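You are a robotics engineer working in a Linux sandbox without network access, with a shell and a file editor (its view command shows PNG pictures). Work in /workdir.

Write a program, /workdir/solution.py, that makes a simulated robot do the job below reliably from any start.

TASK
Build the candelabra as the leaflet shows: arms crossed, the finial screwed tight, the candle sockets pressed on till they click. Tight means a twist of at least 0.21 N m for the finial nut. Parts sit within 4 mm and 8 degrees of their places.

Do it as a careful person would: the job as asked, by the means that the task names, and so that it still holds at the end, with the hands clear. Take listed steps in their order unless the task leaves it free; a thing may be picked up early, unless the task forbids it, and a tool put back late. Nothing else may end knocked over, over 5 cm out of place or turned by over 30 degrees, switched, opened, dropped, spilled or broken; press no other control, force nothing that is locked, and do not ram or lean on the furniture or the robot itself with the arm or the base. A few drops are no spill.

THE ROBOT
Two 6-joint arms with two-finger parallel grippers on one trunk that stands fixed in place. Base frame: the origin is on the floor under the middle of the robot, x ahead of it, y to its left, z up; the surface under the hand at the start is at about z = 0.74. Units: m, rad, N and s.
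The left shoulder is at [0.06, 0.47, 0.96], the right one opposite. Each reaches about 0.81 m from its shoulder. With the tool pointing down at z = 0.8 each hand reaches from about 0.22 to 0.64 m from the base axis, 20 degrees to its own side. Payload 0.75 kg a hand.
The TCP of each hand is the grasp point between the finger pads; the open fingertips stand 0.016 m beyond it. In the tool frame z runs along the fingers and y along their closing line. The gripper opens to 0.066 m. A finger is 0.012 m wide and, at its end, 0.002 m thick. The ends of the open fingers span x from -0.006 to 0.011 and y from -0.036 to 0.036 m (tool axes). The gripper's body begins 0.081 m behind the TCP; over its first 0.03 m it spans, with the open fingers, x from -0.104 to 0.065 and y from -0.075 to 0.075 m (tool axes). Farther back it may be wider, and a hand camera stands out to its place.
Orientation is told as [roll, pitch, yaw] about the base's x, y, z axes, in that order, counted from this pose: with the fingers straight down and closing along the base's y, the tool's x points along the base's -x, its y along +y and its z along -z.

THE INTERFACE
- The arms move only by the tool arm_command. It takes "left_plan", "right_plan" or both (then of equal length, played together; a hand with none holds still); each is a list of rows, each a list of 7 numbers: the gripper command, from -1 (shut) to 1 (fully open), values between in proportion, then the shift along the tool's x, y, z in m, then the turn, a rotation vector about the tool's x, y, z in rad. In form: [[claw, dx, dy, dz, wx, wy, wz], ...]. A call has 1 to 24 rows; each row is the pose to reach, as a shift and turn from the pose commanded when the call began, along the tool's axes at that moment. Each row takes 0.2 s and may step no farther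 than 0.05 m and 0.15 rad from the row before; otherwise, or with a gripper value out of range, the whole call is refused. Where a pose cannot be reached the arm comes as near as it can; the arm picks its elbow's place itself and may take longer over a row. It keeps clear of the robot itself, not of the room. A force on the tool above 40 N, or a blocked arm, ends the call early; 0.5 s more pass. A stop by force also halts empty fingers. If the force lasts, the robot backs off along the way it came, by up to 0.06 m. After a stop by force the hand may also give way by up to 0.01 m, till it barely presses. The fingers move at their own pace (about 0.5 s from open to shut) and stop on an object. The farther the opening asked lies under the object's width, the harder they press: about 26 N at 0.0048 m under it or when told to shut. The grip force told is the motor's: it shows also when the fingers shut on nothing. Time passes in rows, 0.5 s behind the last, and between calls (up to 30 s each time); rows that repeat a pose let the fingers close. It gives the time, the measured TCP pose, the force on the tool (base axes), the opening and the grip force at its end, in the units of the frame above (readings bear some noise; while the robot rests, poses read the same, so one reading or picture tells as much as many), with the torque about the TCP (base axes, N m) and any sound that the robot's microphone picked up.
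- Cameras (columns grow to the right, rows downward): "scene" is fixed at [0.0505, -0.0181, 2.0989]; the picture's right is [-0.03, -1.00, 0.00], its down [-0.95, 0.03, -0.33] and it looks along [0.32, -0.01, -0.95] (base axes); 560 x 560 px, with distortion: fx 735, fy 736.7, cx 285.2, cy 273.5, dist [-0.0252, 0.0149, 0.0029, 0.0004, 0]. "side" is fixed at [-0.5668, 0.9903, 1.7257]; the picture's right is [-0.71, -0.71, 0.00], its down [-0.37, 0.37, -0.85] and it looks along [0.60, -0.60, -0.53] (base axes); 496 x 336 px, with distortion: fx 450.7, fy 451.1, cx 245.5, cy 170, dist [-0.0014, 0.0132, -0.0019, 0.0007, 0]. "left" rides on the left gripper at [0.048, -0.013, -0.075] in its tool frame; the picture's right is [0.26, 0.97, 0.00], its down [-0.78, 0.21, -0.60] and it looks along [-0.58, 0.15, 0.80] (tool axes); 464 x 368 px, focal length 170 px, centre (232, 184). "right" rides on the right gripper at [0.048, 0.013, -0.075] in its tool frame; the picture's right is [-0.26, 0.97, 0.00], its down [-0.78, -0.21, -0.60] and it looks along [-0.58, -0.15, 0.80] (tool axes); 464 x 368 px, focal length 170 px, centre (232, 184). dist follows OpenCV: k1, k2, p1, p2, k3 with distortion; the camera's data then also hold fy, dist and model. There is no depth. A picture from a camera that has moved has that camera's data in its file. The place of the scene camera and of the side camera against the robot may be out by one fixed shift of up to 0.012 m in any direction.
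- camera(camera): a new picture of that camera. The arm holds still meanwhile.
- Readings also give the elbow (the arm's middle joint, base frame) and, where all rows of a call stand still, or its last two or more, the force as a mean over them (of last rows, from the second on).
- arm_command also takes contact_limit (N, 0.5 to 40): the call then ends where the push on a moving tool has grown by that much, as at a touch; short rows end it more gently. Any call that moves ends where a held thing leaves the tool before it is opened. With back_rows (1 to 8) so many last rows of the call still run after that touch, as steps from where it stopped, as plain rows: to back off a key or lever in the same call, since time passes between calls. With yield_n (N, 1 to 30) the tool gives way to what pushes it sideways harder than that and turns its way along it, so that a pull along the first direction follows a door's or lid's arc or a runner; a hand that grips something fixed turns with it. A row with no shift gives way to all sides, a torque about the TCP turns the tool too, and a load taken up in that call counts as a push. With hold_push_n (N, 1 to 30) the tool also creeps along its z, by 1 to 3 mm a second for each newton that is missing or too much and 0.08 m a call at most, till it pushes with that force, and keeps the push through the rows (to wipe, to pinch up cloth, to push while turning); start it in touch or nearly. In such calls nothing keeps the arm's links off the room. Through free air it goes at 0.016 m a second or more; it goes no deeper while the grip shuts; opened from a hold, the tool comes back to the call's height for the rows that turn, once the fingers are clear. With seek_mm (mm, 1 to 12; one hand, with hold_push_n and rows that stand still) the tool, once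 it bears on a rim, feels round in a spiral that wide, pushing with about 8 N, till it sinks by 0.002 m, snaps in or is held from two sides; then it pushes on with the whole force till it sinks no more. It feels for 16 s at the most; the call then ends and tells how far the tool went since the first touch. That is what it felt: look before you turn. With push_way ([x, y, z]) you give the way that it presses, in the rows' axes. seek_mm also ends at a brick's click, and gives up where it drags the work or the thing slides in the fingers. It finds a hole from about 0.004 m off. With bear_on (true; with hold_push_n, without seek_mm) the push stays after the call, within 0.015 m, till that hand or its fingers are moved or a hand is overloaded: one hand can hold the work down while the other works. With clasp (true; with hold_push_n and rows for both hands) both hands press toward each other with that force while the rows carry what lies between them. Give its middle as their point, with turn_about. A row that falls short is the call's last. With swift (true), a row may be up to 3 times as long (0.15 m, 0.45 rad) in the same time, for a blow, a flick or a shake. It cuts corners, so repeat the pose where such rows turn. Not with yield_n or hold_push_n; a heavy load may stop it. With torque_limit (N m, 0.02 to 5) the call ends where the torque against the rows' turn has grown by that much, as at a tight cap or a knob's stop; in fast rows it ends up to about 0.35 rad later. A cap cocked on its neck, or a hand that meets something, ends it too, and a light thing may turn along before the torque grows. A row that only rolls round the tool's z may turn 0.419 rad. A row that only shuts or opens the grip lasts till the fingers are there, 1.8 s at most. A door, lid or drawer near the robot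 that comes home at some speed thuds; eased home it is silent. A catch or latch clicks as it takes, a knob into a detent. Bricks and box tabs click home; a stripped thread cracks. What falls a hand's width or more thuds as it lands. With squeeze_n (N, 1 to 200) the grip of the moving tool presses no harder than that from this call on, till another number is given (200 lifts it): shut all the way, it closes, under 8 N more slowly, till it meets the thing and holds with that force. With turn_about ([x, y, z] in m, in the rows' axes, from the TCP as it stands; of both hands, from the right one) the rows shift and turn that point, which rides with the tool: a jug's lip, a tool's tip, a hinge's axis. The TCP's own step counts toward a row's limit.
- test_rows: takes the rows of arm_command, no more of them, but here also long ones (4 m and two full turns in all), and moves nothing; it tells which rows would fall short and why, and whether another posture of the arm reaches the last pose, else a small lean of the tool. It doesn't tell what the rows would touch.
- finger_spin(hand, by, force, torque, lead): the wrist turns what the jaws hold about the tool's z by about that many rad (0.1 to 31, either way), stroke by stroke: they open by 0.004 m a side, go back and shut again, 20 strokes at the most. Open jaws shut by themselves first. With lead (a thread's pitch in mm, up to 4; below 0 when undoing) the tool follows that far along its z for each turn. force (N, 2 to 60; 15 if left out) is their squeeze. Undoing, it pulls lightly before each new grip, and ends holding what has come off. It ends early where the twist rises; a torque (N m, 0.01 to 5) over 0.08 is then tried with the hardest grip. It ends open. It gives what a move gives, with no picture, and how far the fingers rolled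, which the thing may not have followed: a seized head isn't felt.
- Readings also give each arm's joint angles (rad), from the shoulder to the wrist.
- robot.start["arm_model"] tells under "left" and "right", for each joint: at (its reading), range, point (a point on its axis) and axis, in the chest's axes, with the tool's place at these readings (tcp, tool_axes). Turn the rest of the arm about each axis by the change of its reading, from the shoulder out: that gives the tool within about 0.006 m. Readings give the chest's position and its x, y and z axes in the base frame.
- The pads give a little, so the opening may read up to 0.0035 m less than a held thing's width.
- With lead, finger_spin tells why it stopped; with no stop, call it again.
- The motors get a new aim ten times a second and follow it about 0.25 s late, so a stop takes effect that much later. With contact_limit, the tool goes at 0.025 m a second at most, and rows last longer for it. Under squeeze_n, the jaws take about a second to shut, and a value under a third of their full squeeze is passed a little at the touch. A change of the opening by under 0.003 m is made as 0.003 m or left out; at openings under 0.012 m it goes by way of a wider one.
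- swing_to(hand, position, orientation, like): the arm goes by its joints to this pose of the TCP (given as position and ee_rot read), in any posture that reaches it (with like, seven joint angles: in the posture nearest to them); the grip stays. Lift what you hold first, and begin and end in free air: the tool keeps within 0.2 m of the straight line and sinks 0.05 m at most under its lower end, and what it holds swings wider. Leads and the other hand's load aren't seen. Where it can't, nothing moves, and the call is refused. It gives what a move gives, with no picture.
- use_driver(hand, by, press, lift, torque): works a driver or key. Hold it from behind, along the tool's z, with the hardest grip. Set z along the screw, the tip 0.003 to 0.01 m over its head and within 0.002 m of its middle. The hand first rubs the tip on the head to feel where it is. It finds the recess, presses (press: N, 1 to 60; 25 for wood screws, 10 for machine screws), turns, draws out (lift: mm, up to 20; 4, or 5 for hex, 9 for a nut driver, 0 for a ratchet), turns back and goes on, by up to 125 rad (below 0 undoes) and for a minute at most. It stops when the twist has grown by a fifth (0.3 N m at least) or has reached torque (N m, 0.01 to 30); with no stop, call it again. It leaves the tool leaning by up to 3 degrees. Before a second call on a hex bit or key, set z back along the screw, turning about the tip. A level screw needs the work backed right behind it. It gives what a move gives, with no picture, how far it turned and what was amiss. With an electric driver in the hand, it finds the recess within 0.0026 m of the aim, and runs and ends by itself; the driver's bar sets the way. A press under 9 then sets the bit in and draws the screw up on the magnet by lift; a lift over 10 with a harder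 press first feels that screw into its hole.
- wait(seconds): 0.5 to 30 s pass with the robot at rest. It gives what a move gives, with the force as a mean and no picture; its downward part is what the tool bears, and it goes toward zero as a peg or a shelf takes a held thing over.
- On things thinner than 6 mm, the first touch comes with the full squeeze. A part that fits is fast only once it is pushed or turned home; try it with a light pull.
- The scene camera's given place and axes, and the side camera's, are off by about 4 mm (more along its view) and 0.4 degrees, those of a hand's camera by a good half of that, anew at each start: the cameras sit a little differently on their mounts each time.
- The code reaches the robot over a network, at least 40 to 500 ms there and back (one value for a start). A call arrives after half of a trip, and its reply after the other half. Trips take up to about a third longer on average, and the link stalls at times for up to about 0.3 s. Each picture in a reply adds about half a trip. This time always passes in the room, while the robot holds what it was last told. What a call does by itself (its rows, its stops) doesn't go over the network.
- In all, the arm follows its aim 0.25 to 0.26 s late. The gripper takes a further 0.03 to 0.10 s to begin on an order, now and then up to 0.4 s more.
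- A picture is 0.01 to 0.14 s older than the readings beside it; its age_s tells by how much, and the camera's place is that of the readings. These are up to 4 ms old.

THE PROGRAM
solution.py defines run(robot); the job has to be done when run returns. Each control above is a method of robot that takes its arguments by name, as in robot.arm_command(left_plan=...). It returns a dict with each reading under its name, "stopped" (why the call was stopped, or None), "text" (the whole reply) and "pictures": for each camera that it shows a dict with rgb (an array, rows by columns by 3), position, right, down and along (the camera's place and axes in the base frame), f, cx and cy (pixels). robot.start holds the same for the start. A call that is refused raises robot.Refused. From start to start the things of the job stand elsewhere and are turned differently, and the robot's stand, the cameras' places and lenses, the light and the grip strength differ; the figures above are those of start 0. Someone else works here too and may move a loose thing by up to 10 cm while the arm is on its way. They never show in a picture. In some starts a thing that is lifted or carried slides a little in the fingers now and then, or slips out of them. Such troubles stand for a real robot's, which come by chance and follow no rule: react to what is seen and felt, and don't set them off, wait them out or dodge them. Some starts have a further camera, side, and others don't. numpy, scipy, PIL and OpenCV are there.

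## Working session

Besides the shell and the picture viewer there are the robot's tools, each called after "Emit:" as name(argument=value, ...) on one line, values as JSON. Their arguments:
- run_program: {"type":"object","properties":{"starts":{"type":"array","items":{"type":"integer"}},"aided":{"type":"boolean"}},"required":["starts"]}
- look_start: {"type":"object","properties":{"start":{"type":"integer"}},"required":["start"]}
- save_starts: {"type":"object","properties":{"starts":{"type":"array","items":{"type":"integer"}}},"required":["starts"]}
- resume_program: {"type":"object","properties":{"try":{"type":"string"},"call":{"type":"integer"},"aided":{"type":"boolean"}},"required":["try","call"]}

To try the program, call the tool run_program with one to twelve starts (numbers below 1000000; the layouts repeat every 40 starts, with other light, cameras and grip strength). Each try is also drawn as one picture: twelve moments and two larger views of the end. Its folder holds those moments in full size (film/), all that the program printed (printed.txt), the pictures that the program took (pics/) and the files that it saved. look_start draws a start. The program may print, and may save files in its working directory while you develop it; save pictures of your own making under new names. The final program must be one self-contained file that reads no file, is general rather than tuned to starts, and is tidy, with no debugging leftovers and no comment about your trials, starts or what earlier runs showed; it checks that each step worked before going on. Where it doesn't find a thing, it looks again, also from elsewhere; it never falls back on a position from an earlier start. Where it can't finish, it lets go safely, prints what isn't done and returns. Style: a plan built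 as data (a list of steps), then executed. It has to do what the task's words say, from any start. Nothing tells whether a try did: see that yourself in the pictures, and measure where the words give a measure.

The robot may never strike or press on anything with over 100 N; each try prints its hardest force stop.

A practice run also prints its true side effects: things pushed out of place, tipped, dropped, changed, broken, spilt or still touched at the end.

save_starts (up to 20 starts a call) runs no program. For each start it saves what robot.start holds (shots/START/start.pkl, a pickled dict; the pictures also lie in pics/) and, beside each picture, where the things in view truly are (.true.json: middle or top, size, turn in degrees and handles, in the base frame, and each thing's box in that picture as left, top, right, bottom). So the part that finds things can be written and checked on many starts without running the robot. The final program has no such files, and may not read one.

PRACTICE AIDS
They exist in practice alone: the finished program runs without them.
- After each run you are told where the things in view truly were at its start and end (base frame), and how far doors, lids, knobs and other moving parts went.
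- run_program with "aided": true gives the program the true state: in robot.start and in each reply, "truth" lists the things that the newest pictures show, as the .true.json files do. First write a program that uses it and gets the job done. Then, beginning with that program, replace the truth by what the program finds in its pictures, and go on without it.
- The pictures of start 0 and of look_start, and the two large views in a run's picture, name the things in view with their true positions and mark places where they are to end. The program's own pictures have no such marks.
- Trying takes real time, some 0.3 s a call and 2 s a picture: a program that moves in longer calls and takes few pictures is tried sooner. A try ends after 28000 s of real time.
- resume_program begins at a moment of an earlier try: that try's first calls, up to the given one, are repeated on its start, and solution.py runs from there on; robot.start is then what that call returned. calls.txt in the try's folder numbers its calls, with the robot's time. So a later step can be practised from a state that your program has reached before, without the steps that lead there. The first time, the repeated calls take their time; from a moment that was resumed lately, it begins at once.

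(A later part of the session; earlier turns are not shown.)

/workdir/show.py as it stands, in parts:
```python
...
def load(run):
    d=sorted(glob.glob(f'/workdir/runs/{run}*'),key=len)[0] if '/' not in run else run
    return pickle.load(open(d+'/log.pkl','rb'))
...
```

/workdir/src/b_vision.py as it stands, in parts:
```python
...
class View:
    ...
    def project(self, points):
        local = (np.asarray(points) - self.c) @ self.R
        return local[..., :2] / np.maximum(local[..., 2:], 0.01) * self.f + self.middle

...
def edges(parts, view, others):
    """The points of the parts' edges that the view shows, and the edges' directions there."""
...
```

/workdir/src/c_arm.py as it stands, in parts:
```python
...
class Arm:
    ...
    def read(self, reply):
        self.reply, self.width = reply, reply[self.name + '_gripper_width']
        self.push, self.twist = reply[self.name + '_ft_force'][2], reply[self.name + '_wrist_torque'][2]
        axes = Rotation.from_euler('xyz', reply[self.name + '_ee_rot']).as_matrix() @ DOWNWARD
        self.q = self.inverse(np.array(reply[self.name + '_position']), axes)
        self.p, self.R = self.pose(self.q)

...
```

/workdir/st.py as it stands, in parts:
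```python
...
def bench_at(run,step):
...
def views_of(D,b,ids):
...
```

```bash
cd /workdir && cat src/b_vision.py
```

```text
# ---------------------------------------------------------------- the parts

def annulus(inner, outer, *centres):
    return lambda u, v: np.any([abs(np.hypot(u - c, v) - (inner + outer) / 2) <= (outer - inner) / 2
                                for c in centres or (0,)], axis=0)


def strips(u0, u1, v0, v1):
    return lambda u, v: (abs(u) >= u0) & (abs(u) <= u1) & (abs(v) >= v0) & (abs(v) <= v1)


@functools.cache
def scatter(region):
    """Points all over a region."""
    points = np.random.default_rng(0).uniform(-0.12, 0.12, (2, 60000))
    return points.T[region(*points)]


def rectangle(u, v, z):
    corners = [(u, v, z), (-u, v, z), (-u, -v, z), (u, -v, z)]
    return list(zip(corners, corners[1:] + corners[:1]))


def solid(*circles, sides=28, x=0.0):
    """The corners of the convex solid that these circles (radius, height) span."""
    angles = (np.arange(sides) + 0.5) * 2 * np.pi / sides
    return np.vstack([np.c_[x + r * np.cos(angles), r * np.sin(angles), z + 0 * angles] for r, z in circles])


PIN, FLANGE, PIN_TOP, CUP = 0.095, 0.031, 0.047, 0.034
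COLLAR, SQUARE_TOP, ROD_TOP = 0.034, 0.154, 0.169
WITHIN_REACH = (0.14, -0.66), (0.8, 0.62)
CANDLE_HOLES = (-0.078, -0.026, 0.026, 0.078)
MAT, GREY, PURPLE, PINK, WARM, BRIGHT, DIM, SOLID = range(8)

# Each kind of part, upright with its origin under its middle:
#   rims   circles (radius, height, offset along x) and
#   lines  straight edges that show from above,
#   hulls  convex solids whose outlines show,
#   close  those whose outlines show only in the hand,
#   zones  what a map from above shows at a height round it (tone, height, region),
#   body   upright cylinders (offset along x, radius, height) that enclose it,
#   grip   its width between the fingers, the height at which they hold it and how far beyond the TCP that is,
#   leans  how far the hand may lean for that, if not as it likes,
#   period the turn after which it looks the same, if it is not round,
#   rough  how far its facets stray from a round outline.
# One that may fall over also has
#   tilts  the angles at which it comes to rest,
#   sides  the solids,
#   flanks the straight edges to either side,
#   bands  the circles round it and
#   soles  the circles underneath that show then,
#   fallen its zones when it lies on its side,
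#   rights the tilt from which it falls upright when let go, if no hand can turn it all the way.
BEAD = dict(hulls=[solid((0.0117, 0.028), (0.018, 0.019), (0.018, 0.009))], rims=[(0.006, 0.028, 0)], rough=0.0005,
            body=[(0, 0.019, 0.028)], grip=(0.037, 0.014, 0.008), tilts=(0.96, np.pi / 2), soles=[(0.006, 0, 0)],
            sides=[solid((0.0117, 0.028), (0.018, 0.019), (0.018, 0.009), (0.0117, 0))])
GEM = solid((0.012, 0.0135), (0.0144, 0.02), (0.0144, 0.029), (0.0015, 0.044))
DISH = solid((0.0255, 0.014), (0.0255, 0.005), (0.014, 0))
PINS = [solid((0.0035, FLANGE + 0.003), (0.0035, PIN_TOP), sides=12, x=x) for x in (-PIN, PIN)]
BENDS = [[(0.016, 0.005, 0.0285 - r)]
         + [(0.0705 + r * np.sin(a), 0.005, 0.0285 - r * np.cos(a)) for a in np.arange(5) / 3] for r in (0.019, 0.0275)]
KINDS = {
    'foot': dict(rims=[(0.07, 0.014, 0), (0.03, 0.023, 0)], grip=(0.009, 0.058, 0.005), leans=(0.75, 0.85, 0.95),
                 body=[(0, 0.07, 0.014), (0, 0.03, 0.024), (0, 0.014, COLLAR)],
                 zones=[(GREY, 0.012, annulus(0, 0.064)), (BRIGHT, 0.012, annulus(0.02, 0.06)),
                        (MAT, 0.008, annulus(0.076, 0.083))]),
    'rod': dict(hulls=[solid((0.0053, COLLAR), (0.0053, SQUARE_TOP - 0.001), sides=4),
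                       solid((0.0025, SQUARE_TOP + 0.004), (0.0025, ROD_TOP), sides=12)], body=[(0, 0.005, ROD_TOP)]),
    'rack': dict(lines=rectangle(0.105, 0.0275, 0.025), period=np.pi,
                 body=[(x, 0.0275, 0.025) for x in np.linspace(-0.088, 0.088, 11)],
                 zones=[(WARM, 0.025, strips(0, 0.1, 0, 0.022)), (MAT, 0.02, strips(0, 0.1, 0.035, 0.042)),
                        (MAT, 0.02, strips(0.112, 0.12, 0, 0.025))]),
    'arm': dict(rims=[(0.0145, 0.014, 0), (0.011, FLANGE, -PIN), (0.011, FLANGE, PIN)], hulls=PINS,
                lines=rectangle(0.004, 0.004, 0.014) + [((0.016 * s, y, 0.011), (0.062 * s, y, 0.011))
                                                        for s in (-1, 1) for y in (-0.006, 0.006)],
                period=np.pi, grip=(0.029, 0.009, 0.009), leans=(0, 0.15, 0.3, 0.45),
                body=[(0, 0.0145, 0.014)] + [(x * s, r, h) for s in (-1, 1) for x, r, h in (
                    (0.022, 0.007, 0.012), (0.034, 0.007, 0.012), (0.046, 0.007, 0.012), (0.058, 0.007, 0.012),
                    (0.07, 0.007, 0.016), (0.08, 0.007, 0.024), (PIN, 0.011, FLANGE), (PIN, 0.004, PIN_TOP))],
                zones=[(GREY, 0.011, strips(0, 0.066, 0, 0.004)), (MAT, 0.011, strips(0.022, 0.07, 0.011, 0.016)),
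                       (GREY, 0.014, annulus(0.007, 0.012)), (GREY, FLANGE, annulus(0, 0.009, -PIN, PIN))],
                tilts=(np.pi / 2, 1.77), rights=0.7, soles=[(0.0145, 0, 0)],
                sides=[solid((0.0145, 0), (0.0145, 0.014)), *PINS],
                flanks=[np.multiply(line, (x, y, 1)) for bend in BENDS for line in zip(bend, bend[1:])
                        for x in (-1, 1) for y in (-1, 1)],
                fallen=[(GREY, 0.02, strips(0, 0.066, 0, 0.003)), (MAT, 0.015, strips(0, 0.055, 0.013, 0.018)),
                        (MAT, 0.015, strips(0.095, 0.11, 0, 0.003))]),
    'pin': dict(rims=[(0.011, 0, 0)], hulls=[solid((0.0035, 0.003), (0.0035, PIN_TOP - FLANGE), sides=12)],
                body=[(0, 0.0035, PIN_TOP - FLANGE)]),
    'purple bead': dict(BEAD, zones=[(PURPLE, 0.018, annulus(0.011, 0.016)), (MAT, 0.016, annulus(0.024, 0.028))]),
    'pink bead': dict(BEAD, zones=[(PINK, 0.018, annulus(0.011, 0.016)), (MAT, 0.016, annulus(0.024, 0.028))]),
    'finial': dict(hulls=[GEM], sides=[np.vstack([GEM, solid((0.011, 0))])], tilts=(1.4, np.pi / 2, 2.28),
                   body=[(0, 0.015, 0.044)], grip=(0.028, 0.0245, 0.005), leans=(0,), rough=0.0006,
                   zones=[(PINK, 0.026, annulus(0, 0.011)), (MAT, 0.024, annulus(0.02, 0.024))],
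                   soles=[(0.011, 0, 0), (0.0025, 0, 0)],
                   fallen=[(PINK, 0.018, annulus(0, 0.01, -0.004)), (GREY, 0.02, annulus(0, 0.006, 0.015)),
                           (MAT, 0.015, strips(0, 0.02, 0.02, 0.024))]),
    'spacer': dict(rims=[(0.0158, 0.013, 0), (0.006, 0.013, 0)], body=[(0, 0.016, 0.013)], grip=(0.03, 0.009, 0.009),
                   zones=[(GREY, 0.013, annulus(0.008, 0.013)), (BRIGHT, 0.013, annulus(0.008, 0.012)),
                          (DIM, 0.013, annulus(0, 0.003)), (MAT, 0.012, annulus(0.021, 0.025))],
                   tilts=(np.pi / 2,), sides=[solid((0.0158, 0), (0.0158, 0.013))],
                   soles=[(0.0158, 0, 0), (0.006, 0, 0)],
                   fallen=[(SOLID, 0.028, strips(0, 0.004, 0, 0.01)), (MAT, 0.016, annulus(0.022, 0.026))]),
    'ring': dict(rims=[(0.0255, 0.014, 0), (0.0228, 0.014, 0), (0.004, 0.005, 0)], body=[(0, 0.026, 0.014)],
                 grip=(0.051, 0.009, 0.009), rough=0.0005,
                 zones=[(GREY, 0.008, annulus(0.008, 0.017)), (GREY, 0.012, annulus(0.018, 0.023)),
                        (MAT, 0.012, annulus(0.032, 0.037))], tilts=(np.pi,), rights=1.4,
                 close=[DISH], sides=[DISH], soles=[(0.0255, 0.005, 0), (0.004, 0, 0)]),
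    'socket': dict(rims=[(0.014, CUP, 0), (0.0108, CUP, 0)], body=[(0, 0.014, CUP)], grip=(0.027, 0.026, 0.006),
                   zones=[(GREY, CUP, annulus(0.009, 0.012)), (GREY, 0.03, annulus(0, 0.006)),
                          (MAT, CUP, annulus(0.018, 0.022))], tilts=(1.4, np.pi / 2, np.pi),
                   close=[solid((0.011, 0), (0.0135, 0.016), (0.0135, CUP))],
                   sides=[solid((0.0108, 0), (0.0135, 0.0147), (0.0135, CUP))], soles=[(0.0112, 0, 0), (0.0045, 0, 0)],
                   bands=[(0.0115, 0.0113), (0.0135, 0.0147)],
                   fallen=[(SOLID, 0.022, strips(0, 0.014, 0, 0.007)), (MAT, 0.015, strips(0, 0.018, 0.02, 0.024)),
                           (MAT, 0.015, strips(0.024, 0.028, 0, 0.012))]),
    'candle': dict(hulls=[solid((0.01, 0), (0.01, 0.089))], rims=[(0.01, 0.089, 0)], grip=(0.02, 0.066, 0.006),
                   body=[(0, 0.01, 0.089), (0, 0.004, 0.109)], tilts=(np.pi / 2,), soles=[(0.01, 0, 0)],
                   zones=[*[(SOLID, z, annulus(0, 0.007)) for z in (0.055, 0.02, 0.089)],
                          (BRIGHT, 0.089, annulus(0.004, 0.009))],
                   sides=[solid((0.01, 0), (0.01, 0.089)), solid((0.003, 0.094), (0.0035, 0.099), (0.0005, 0.109))],
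                   fallen=[(SOLID, 0.015, strips(0, 0.042, 0, 0.006)), (MAT, 0.01, strips(0, 0.045, 0.015, 0.019)),
                           (MAT, 0.01, strips(0.052, 0.058, 0.007, 0.012))]),
}


class Part:
    def __init__(self, kind, position, axes=None):
        self.kind, self.shape = kind, KINDS[kind]
        self.p = np.array(position, float)
        self.R = np.eye(3) if axes is None else axes

    @property
    def yaw(self):
        return bearing(self.R[:, 0])

    @property
    def upright(self):
        return bool(self.R[2, 2] > 0.9)

    @property
    def inverted(self):
        return bool(self.R[2, 2] < -0.9)

    def at(self, x=0.0, z=0.0):
        return self.p + self.R @ [x, 0, z]

    @property
    def middle(self):
        return self.at(0, self.shape['body'][0][2] / 2)

    def moved(self, position, axes=None):
        return Part(self.kind, position, self.R if axes is None else axes)

    def zones(self, count):
        """For each of the part's zones: its tone, and up to so many points in it."""
        for tone, height, region in self.shape['zones']:
            centre = 2 * self.middle - self.at(0, height) if self.inverted else self.at(0, height)
            yield tone, centre + scatter(region)[:count] @ self.R.T[:2]

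    def outline(self, view):
        """Points on the edges that the part shows in this view, and the edges' directions there."""
        points, along = [np.zeros((0, 3))], [np.zeros((0, 3))]
        eye = (view.c - self.p) @ self.R
        arcs = [(*rim, np.pi) for rim in self.shape.get('rims', ()) if eye[2] > rim[1] + 0.008]
        arcs += [(*rim, np.pi) for rim in self.shape.get('soles', ()) if eye[2] < rim[1] - 0.008]
        arcs += [(*band, 0, 1.4) for band in self.shape.get('bands', ()) if not self.upright]
        for radius, z, x, half in arcs:
            count = int((12 + 1500 * radius) * half / np.pi)
            angles = bearing(eye) + half * np.arange(1 - count, count, 2) / count
            c, s = np.cos(angles), np.sin(angles)
            points.append(np.c_[x + radius * c, radius * s, z + 0 * c])
            along.append(np.c_[-s, c, 0 * c])
        lines = list(self.shape.get('lines', ())) if self.upright else \
            [(a, b) for a, b in self.shape.get('flanks', ()) if a[1] * eye[1] > 0]
        close = self.shape.get('close', ()) if np.linalg.norm(view.c - self.p) < 0.135 else ()
        for cloud in self.shape.get('hulls' if self.upright else 'sides', close):
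            pixels = np.float32(view.project(self.p + cloud @ self.R.T))
            corners = cloud[cv2.convexHull(pixels, returnPoints=False)[:, 0]]
            lines += zip(corners, np.roll(corners, 1, axis=0))
        for a, b in lines:
            step = np.subtract(b, a)
            count = int(np.linalg.norm(step) / 0.004) + 1
            points.append(a + np.outer((np.arange(count) + 0.5) / count, step))
            along.append(np.tile(step / np.linalg.norm(step), (count, 1)))
        return self.p + np.vstack(points) @ self.R.T, np.vstack(along) @ self.R.T


def hinge(kind):
    """The part's own axis about which it falls over."""
    return np.eye(3)[0 if kind == 'arm' else 1]


def tipped(kind, yaw, tilt):
    return rz(yaw) @ turn(-tilt * hinge(kind))


def resting(kind, place, axes):
    """A part that rests on the table with these axes and with its middle over this place."""
    part = Part(kind, np.zeros(3), axes)
    lowest = 0 if axes[2, 2] > 0.999 else (np.vstack(part.shape['sides']) @ axes[2]).min()
    return part.moved(np.r_[(place - part.middle)[:2], TABLE - lowest])


# ---------------------------------------------------------------- pictures

class View:
    """A picture from a pinhole camera at c with the axes R; `free` marks where nothing of the robot is."""

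    def __init__(self, picture):
        self.f, self.middle = picture['f'], np.array([picture['cx'], picture['cy']]) - 0.5
        self.c = np.array(picture['position'], float)
        self.R = Rotation.from_matrix(np.array([picture[k] for k in ('right', 'down', 'along')]).T).as_matrix()
        rgb = np.float32(picture['rgb'])
        self.free = np.ones(rgb.shape[:2], np.float32)
        if 'dist' in picture:
            real, ideal = (np.array([[self.f, 0, self.middle[0]], [0, fy, self.middle[1]], [0, 0, 1]])
                           for fy in (picture['fy'], self.f))
            rgb, self.free = (cv2.undistort(image, real, np.array(picture['dist'], float), None, ideal)
                              for image in (rgb, self.free))
        self.rgb = cv2.GaussianBlur(rgb, (0, 0), 0.6)

    def project(self, points):
        local = (np.asarray(points) - self.c) @ self.R
        return local[..., :2] / np.maximum(local[..., 2:], 0.01) * self.f + self.middle

    @staticmethod
    def sample(image, pixels):
        if not pixels.size:
            return np.zeros(pixels.shape[:-1] + image.shape[2:])
        return cv2.remap(image, np.float32(pixels[..., 0]), np.float32(pixels[..., 1]), cv2.INTER_LINEAR)

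    def region(self, points):
        """The pixels within the outline of these points."""
        outline = cv2.convexHull(np.int32(np.clip(self.project(points), -4000, 4000)))
        return cv2.fillConvexPoly(np.zeros(self.free.shape, np.uint8), outline, 1)

    def covered(self, parts):
        """The pixels that these parts may cover."""
        mask = np.zeros(self.free.shape, np.uint8)
        for x, y, radius, bottom, top in cylinders(*parts):
            mask |= self.region(solid((radius + 0.003, bottom), (radius + 0.003, top)) + [x, y, 0])
        return mask

    def plain(self):
        return self.colours()

    def share(self, tone, points):
        """How much of what shows at these points has the tone."""
        free, share = (self.sample(image, self.project(points)[None]) for image in (self.free, self.plain[..., tone]))
        return ((free * share).sum() + 1) / (free.sum() + 1)

    def tint(self, part):
        """The share of the part's own tone in what shows in its place."""
        return self.share(*next(part.zones(60)))

    def mat_round(self, part, others, backdrop):
        """The share of mat in what shows round the part."""
        band = (cv2.dilate(self.covered([part]), np.ones((11, 11))) > self.covered([part, *others])) & (self.free > 0.9)
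        return self.colours(backdrop)[band, MAT].mean() if band.any() else 1.0
< truncated lines 264-296 >
...warm,
                                     ramp(light, -0.3, 0.2), ramp(-light, -0.55, -0.1), solid]))


class Map:
    """What several views show on level planes over a rectangle of the table."""
    CELL = 0.002

    def __init__(self, views, low, high, backdrop=0):
        self.x, self.y = (np.arange(low[k], high[k], self.CELL) for k in (0, 1))
        self.views = [(view, view.colours(backdrop)) for view in views]
        self.backdrop, self.layers = backdrop, {}

    def layer(self, height):
        if height not in self.layers:
            points = np.stack(np.broadcast_arrays(self.x[:, None], self.y[None, :], TABLE + height), axis=-1)
            total, weights = 0, 1e-6
            for view, colours in self.views:
                pixels, distance = view.project(points), np.linalg.norm(points - view.c, axis=-1)
                steep = ramp((view.c[2] - TABLE - height) / distance, 0.5, 0.9)
                sharp = (steep * view.f / distance / 500) ** 2
                weight = np.float32(view.sample(view.free, pixels) * sharp)[..., None]
                total = total + weight * np.dstack([view.sample(colours[..., k:k + 4], pixels) for k in (0, 4)])
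                weights = weights + weight
            self.layers[height] = total / np.maximum(weights, 0.02)
        return self.layers[height]

    def score(self, zones, period=None):
        """For each cell: how well a part with these zones fits there (0 to 1), and its best yaw."""
        steps = np.arange(-64, 65) * self.CELL
        grid = np.stack(np.broadcast_arrays(steps[:, None], steps[None, :], 0), axis=-1)
        best, yaws = np.zeros((2, len(self.x), len(self.y)), np.float32)
        for yaw in np.arange(0, period, 0.07) if period else [0.0]:
            u, v, _ = np.moveaxis(grid @ rz(yaw), 2, 0)
            score = 1
            for tone, height, region in zones:
                kernel = np.float32(region(u, v))
                trim = 64 - np.abs(np.argwhere(kernel) - 64).max()
                kernel = kernel[trim:129 - trim, trim:129 - trim]
                score = score * cv2.filter2D(np.ascontiguousarray(self.layer(height)[..., tone]), -1,
                                             kernel / kernel.sum(), borderType=cv2.BORDER_CONSTANT)
            yaws[score > best] = yaw
            best = np.maximum(best, score)
        return cv2.GaussianBlur(best, (0, 0), 0.8), yaws

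    def point(self, cell):
        return np.array([self.x[cell[0]], self.y[cell[1]], TABLE])

    def covered(self, part, margin):
        return np.any([np.hypot(self.x[:, None] - x, self.y[None, :] - y) < radius + margin
                       for x, y, radius, _, _ in cylinders(part)], axis=0)


def cylinders(*parts):
    """Upright cylinders (x, y, radius, bottom, top) that enclose the parts."""
    found = []
    for part in parts:
        for x, radius, height in part.shape['body']:
            if part.upright:
                found.append((*part.at(x)[:2], radius, part.p[2], part.p[2] + height))
            else:
                found += [(*p[:2], radius, p[2] - radius, p[2] + radius)
                          for p in (part.at(x, z) for z in np.linspace(0.008, height - 0.008, 5))]
    return np.array(found).reshape(-1, 5)


@functools.cache
def surface(kind):
    """Points on the bottom and top edges of a part's body."""
    return np.vstack([solid((radius, 0), (radius, height), sides=6, x=x) for x, radius, height in KINDS[kind]['body']])


def unhidden(points, eye, parts):
    """Which of the points are seen from the eye past these parts."""
    x, y, radius, bottom, top = cylinders(*parts).T[:, :, None]
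    ray = eye - points
    first, last = (np.clip((z - points[:, 2]) / np.maximum(ray[:, 2], 1e-4), 0, 1) for z in (bottom, top))
    x, y = x - points[:, 0], y - points[:, 1]
    nearest = np.clip((x * ray[:, 0] + y * ray[:, 1]) / (ray[:, 0] ** 2 + ray[:, 1] ** 2), first, last)
    inside = np.hypot(x - nearest * ray[:, 0], y - nearest * ray[:, 1]) < radius + 0.001
    return ~np.any(inside & (last > first + 0.005), axis=0)


def edges(parts, view, others):
    """The points of the parts' edges that the view shows, and the edges' directions there."""
    found = []
    for part in parts:
        points, along = part.outline(view)
        seen = view.sample(view.free, view.project(points)[None])[0] > 0.99
        seen &= unhidden(points, view.c, [other for other in (*parts, *others) if other is not part])
        found.append((points[seen], along[seen]))
    return [np.vstack(column) for column in zip(*found)]


def edge_profiles(parts, views, freedom, others, span):
    """For the points of the parts' edges: how many pixels each freedom moves them across the edge, the contrast at
    offsets of up to `span` pixels (by default as far as the freedom takes them), and how sharp they can be."""
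    seen, rough = [], parts[0].shape.get('rough', 0.0003)
    for view in views:
        points, along = edges(parts, view, others)
        if len(points) >= 8:
            pixels = view.project(points)
            tangent = view.project(points + 1e-4 * along) - pixels
            tangent /= np.linalg.norm(tangent, axis=1, keepdims=True) + 1e-12
            normal = tangent[:, ::-1] * [1, -1]
            shifted = [view.project(points + 0.01 * (f[:3] + np.cross(f[3:], points - parts[0].p))) for f in freedom]
            seen.append((view, pixels, tangent, normal, ((np.array(shifted) - pixels) * normal).sum(axis=2).T / 0.01,
                         np.hypot(0.5, rough * view.f / np.linalg.norm(points - view.c, axis=1))))
    if not seen:
        return None
    slope, blur = (np.concatenate([entry[k] for entry in seen]) for k in (4, 5))
    span = span or np.clip(np.ceil(1.6 * np.linalg.norm(slope, axis=1).max()), 2, 24)
    offsets, strengths = np.arange(-span - 1, span + 1.01, 0.5), []
    for view, pixels, tangent, normal, _, _ in seen:
        across = pixels[:, None] + offsets[None, :, None] * normal[:, None]
        profile = sum(view.sample(view.rgb, across + k * tangent[:, None]) for k in (-1, 0, 1)) / 3
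        light = profile.mean(axis=2, keepdims=True)
        profile = light + 2.2 * (profile - light)
        strengths.append(np.linalg.norm(profile[:, 2:] - profile[:, :-2], axis=2) / (light.mean(axis=1) + 25))
    return slope, np.vstack(strengths), offsets[1:-1], blur


def fit(parts, views, freedom, others=()):
    """Move the parts as one along `freedom` (rows of a shift and a turn, each as large as it may be off) until their
    edges lie on those of the pictures. Gives the share of the edges that this confirms."""
    freedom, moved, support = np.array(freedom, float), 0, 0.0
    for span in (None, 2.0, 2.0, 1.5):
        profiles = edge_profiles(parts, views, freedom, others, span)
        if profiles is None:
            return 0.0
        slope, strength, offsets, blur = profiles
        rows = np.arange(len(slope))
        if span is None:
            count = (61, 41, 17, 9, 5, 5)[len(freedom) - 1]
            guesses = np.array(list(itertools.product(np.linspace(-1.5, 1.5, count), repeat=len(freedom))))
            cells = np.rint((guesses @ slope.T - offsets[0]) / 0.5).astype(int) + 1
            merit = np.pad(strength / (strength + 0.15), ((0, 0), (1, 1)))[rows, np.clip(cells, 0, len(offsets) + 1)]
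            step = guesses[np.argmax(merit.mean(axis=1) - 0.004 * (guesses ** 2).sum(axis=1))]
        else:
            inner = strength[:, 1:-1]
            peaks = inner * ((inner >= strength[:, :-2]) & (inner > strength[:, 2:]))
            k = np.argmax(peaks * np.exp(-(offsets[1:-1] / span) ** 2), axis=1) + 1
            before, peak, after = strength[rows, k - 1], peaks[rows, k - 1], strength[rows, k + 1]
            error = offsets[k] + 0.25 * (after - before) / np.maximum(2 * peak - before - after, 1e-6) * (peak > 0)
            trust, step = ramp(peak, 0.02, 0.12), np.zeros(len(freedom))
            for _ in range(4):
                weight = trust / (1 + ((error - slope @ step) / blur) ** 2) / 2
                step = np.linalg.solve(slope.T * weight @ slope + np.eye(len(freedom)),
                                       slope.T * weight @ error - moved)
            support = np.mean(ramp(peak, 0.02, 0.06) * (abs(error - slope @ step) < 1.6 * blur))
        moved = moved + step
        pivot, shift, twist = parts[0].p, (step @ freedom)[:3], turn((step @ freedom)[3:])
        for part in parts:
            part.p, part.R = pivot + shift + twist @ (part.p - pivot), twist @ part.R
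    return support


def fit_about(parts, view, others):
    """Fit the parts close to their place and, where that is doubtful, farther round it; gives the support."""
    twins = [part.moved(part.p) for part in parts]
    support = fit(parts, [view], shifts(0.002, 0.002), others)
    if support > 0.7:
        return support
    fit(twins, [view], shifts(0.007, 0.007), others)
    rival = fit(twins, [view], shifts(0.002, 0.002), others)
    if rival < support + 0.1:
        return support
    for part, twin in zip(parts, twins):
        part.p = twin.p
    return rival


def shifts(*sizes):
    return [np.r_[size * axis, 0, 0, 0] for size, axis in zip(sizes, np.eye(3))]


def turning(axis, size, about=(0, 0, 0)):
    """The freedom to turn about an axis through the point `about`, counted from the part's origin."""
    return np.r_[np.cross(about, axis), axis] * size


def sliding(part, shift):
    """The freedom of a part that rests on the table."""
    freedom = shifts(shift, shift)
    if 'period' in part.shape:
        freedom.append(turning(UP, 12 * shift))
    elif abs(part.R[2, 2]) < 0.9:
        freedom.append(turning(UP, 2.5 * shift / part.shape['body'][0][2], part.middle - part.p))
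    return freedom


def tumbling(part, shift):
    """The freedom of a part that may lie anyhow."""
    points = surface(part.kind) @ part.R.T + part.p - part.middle
    return np.array(shifts(shift, shift, shift) + [
        turning(axis, shift / np.linalg.norm(np.cross(points, axis), axis=1).mean(), part.middle - part.p)
        for axis in part.R.T[:2 + ('period' in part.shape)]])


def candidates(chart, kind, taken, count, lying):
    """The best places for a part of this kind, as (score, part), away from the parts `taken`."""
    shape, found = KINDS[kind], []
    score, yaws = chart.score(shape['fallen'], 2 * np.pi) if lying else chart.score(shape['zones'], shape.get('period'))
    for part in taken:
        score[chart.covered(part, 0.008)] = 0
    for _ in range(count):
        cell = np.unravel_index(np.argmax(score), score.shape)
        part = resting(kind, chart.point(cell), tipped(kind, yaws[cell], np.pi / 2 * lying))
        found.append((float(score[cell]), part))
        score[chart.covered(part, 0.008)] = 0
    return found


def map_round(views, point):
    """A map round a point, in which whatever ground the views show there counts as mat."""
    ground = np.median(np.vstack([view.tones()[view.free > 0] for view in views]), axis=0) if views else 0
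    return Map(views, point - 0.16, point + 0.16, ground)


def agreement(part, views, others):
    """How well a part's edges and tone are confirmed by the views that show it, allowing each its own small error."""
    supports = [fit([part.moved(part.p)], [view], shifts(0.001, 0.001), others) for view in views]
    tint = sum(view.tint(part) for view in views) / max(len(views), 1)
    return sum(supports) / max(np.count_nonzero(supports), 1 + (len(views) > 1)) * ramp(tint, 0.1, 0.45)


def sunk(part, others):
    """Whether a part would lie inside one of the others that fill their cylinders."""
    core = part.middle + 0.6 * (part.p + surface(part.kind) @ part.R.T - part.middle)
    massive = [other for other in others if other.upright and other.kind not in ('arm', 'ring', 'socket')]
    return gaps(core, cylinders(*massive)).min() < -0.002


def identify(views, guess, others):
    """The pose in which a part near the guess agrees best with the views, as (support, part). If none of those on the
    bare table does, it may be propped up on something."""
    rated, kind, dice = [], guess.kind, np.random.default_rng(0)
    for tilt in (0, *guess.shape.get('tilts', ())):
        step = guess.shape.get('period', np.pi / 6) if 0 < tilt < np.pi else 6
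        for yaw in bearing(guess.R @ hinge(kind)) - bearing(hinge(kind)) + np.arange(0, 6, step):
            part = resting(kind, guess.middle, tipped(kind, yaw, tilt))
            fit([part], views, sliding(part, 0.005), others)
            fit([part], views, sliding(part, 0.0015), others)
            rated.append((agreement(part, views, others), part))
    for _ in range(80) if len(views) > 1 and max(support for support, _ in rated) < 0.65 else ():
        rated.sort(key=lambda entry: -entry[0])
        part = rated[min(dice.integers(5), len(rated) - 1)][1]
        freedom = tumbling(part, 0.01)
        leap = dice.normal(size=len(freedom)) @ freedom
        part = part.moved(part.p + leap[:3], turn(leap[3:]) @ part.R)
        part.p[2] = max(part.p[2], resting(kind, part.middle, part.R).p[2])
        for freedom in (shifts(0.008, 0.008, 0.008), tumbling(part, 0.003), tumbling(part, 0.0015)):
            fit([part], views, freedom, others)
        if part.p[2] > resting(kind, part.middle, part.R).p[2] - 0.004 and not sunk(part, others):
            rated.append((agreement(part, views, others) - 0.1, part))
    return max(((support * (not sunk(part, others)), part) for support, part in rated), key=lambda entry: entry[0])


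def detect(views, kinds, taken=()):
    """Find one part for each entry of `kinds`, lying as it comes in the kit, as far as the views show them."""
    chart, found, small = Map(views, *WITHIN_REACH), [], []
    for kind in KINDS:
        count = kinds.count(kind)
        for score, part in candidates(chart, kind, [*taken, *found], count + 10, kind == 'finial') if count else ():
            if score > 0.2:
                if kind == 'rack':
                    fit([part], views, sliding(part, 0.005))
                part.score = score * fit([part], views, sliding(part, 0.002))
                small.append(part)
        if kind in ('foot', 'rack', 'arm'):
            found += sorted(small, key=lambda part: -part.score)[:count]
            small = []
    spots = []
    for part in small:
        spot = next((s for s in spots if apart(s[0].middle, part.middle) < 0.02), None)
        spots.append([part]) if spot is None else spot.append(part)
    wanted = [kind for kind in kinds if kind not in ('foot', 'rack', 'arm')]
    choice = [[max((p for p in spot if p.kind == kind), key=lambda p: p.score, default=None) for spot in spots]
              for kind in wanted]
    if spots and wanted:
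        merit = [[part.score if part else 0 for part in row] for row in choice]
        found += [choice[i][j] for i, j in zip(*linear_sum_assignment(merit, maximize=True)) if choice[i][j]]
    return [part for part in found if part.score > 0.1]
```

```bash
cd /workdir && awk -F'[][ ]' '$2>=0 && $2<=75' runs/072_start173/printed_full.txt | cut -c1-220 | head -90; cat > t56.py <<'E'
exec(open('st.py').read())
D=load('runs/072_start173');b=bench_at('runs/072_start173',1)
for p in b.loose: print(p.kind,p.p.round(3),round(np.degrees(p.yaw)))
ids=[i for i,v in enumerate(D['views']) if v['h']=='scene']
print(ids,[D['views'][i]['n'] for i in ids])
w,=views_of(D,b,[ids[1]])
im=cv2.resize(np.uint8(np.clip(w.rgb[...,::-1],0,255)),None,fx=4,fy=4,interpolation=cv2.INTER_CUBIC)
for p in b.loose:
    pts=edges([p],w,[])[0]
    for a in w.project(pts): cv2.circle(im,tuple(np.int32(((a+.5)*4-.5)*8)),6,(0,0,255),-1,cv2.LINE_AA,3)
c=w.project(np.array([.55,-.3,.76]))*4
cv2.imwrite('v/m.png',im[int(c[1])-350:int(c[1])+500,int(c[0])-450:int(c[0])+500])
E
python3 t56.py
```

```text
[0 0s] == step 0 find the parts real 0
[51 101s]    fit 0 find_candles candle sup 0.44 d [0.7 0.5 0. ] [0. 0. 0.]
[51 101s]    fit 1 find_candles candle sup 0.42 d [2.8 2.5 0. ] [0. 0. 0.]
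[51 101s]    fit 2 find_candles candle sup 0.29 d [4.  2.9 0. ] [0. 0. 0.]
[51 101s]    fit 3 find_candles candle sup 0.52 d [-0.9 -1.   0. ] [0. 0. 0.]
[54 122s]    fit 4 identify candle 1 views sup 0.33 [0.7161 0.0892 0.7499] tilt 90 yaw -31
[54 122s]    fit 5 identify candle 1 views sup 0.25 [0.6982 0.1097 0.7499] tilt 90 yaw -59
[54 122s]    fit 6 identify candle 1 views sup 0.26 [0.693  0.0883 0.7845] tilt 0 yaw 0
[60 141s]    fit 7 identify candle 1 views sup 0.40 [ 0.71   -0.145   0.7499] tilt 90 yaw -90
[62 144s]    fit 8 identify candle 1 views sup 0.40 [ 0.7122 -0.1202  0.7499] tilt 90 yaw 89
[66 154s]    fit 9 identify candle 2 views sup 0.57 [ 0.6182 -0.3571  0.7914] tilt 1 yaw 67
[68 166s]    fit 10 identify candle 1 views sup 0.52 [ 0.7117 -0.177   0.7499] tilt 90 yaw 89
[70 168s]    fit 11 identify candle 1 views sup 0.40 [ 0.7113 -0.1611  0.7499] tilt 90 yaw -91
rack [ 0.433 -0.558  0.74 ] 179
arm [0.327 0.027 0.74 ] 74
arm [0.499 0.225 0.74 ] 175
purple bead [0.577 0.091 0.74 ] 0
purple bead [0.311 0.193 0.74 ] 0
pink bead [0.63  0.338 0.74 ] 0
finial [0.531 0.286 0.754] -60
spacer [0.322 0.418 0.74 ] 0
ring [ 0.332 -0.354  0.74 ] 0
socket [ 0.515 -0.435  0.74 ] 0
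ring [ 0.309 -0.136  0.74 ] 0
socket [ 0.533 -0.337  0.74 ] 0
ring [ 0.421 -0.149  0.74 ] 0
socket [ 0.406 -0.352  0.74 ] 0
ring [ 0.348 -0.23   0.74 ] 0
socket [ 0.468 -0.226  0.74 ] 0
candle [ 0.354 -0.557  0.746] 0
[0, 21, 161, 217, 270, 322, 323] [6, 51, 880, 1069, 1242, 1411, 1412]
```

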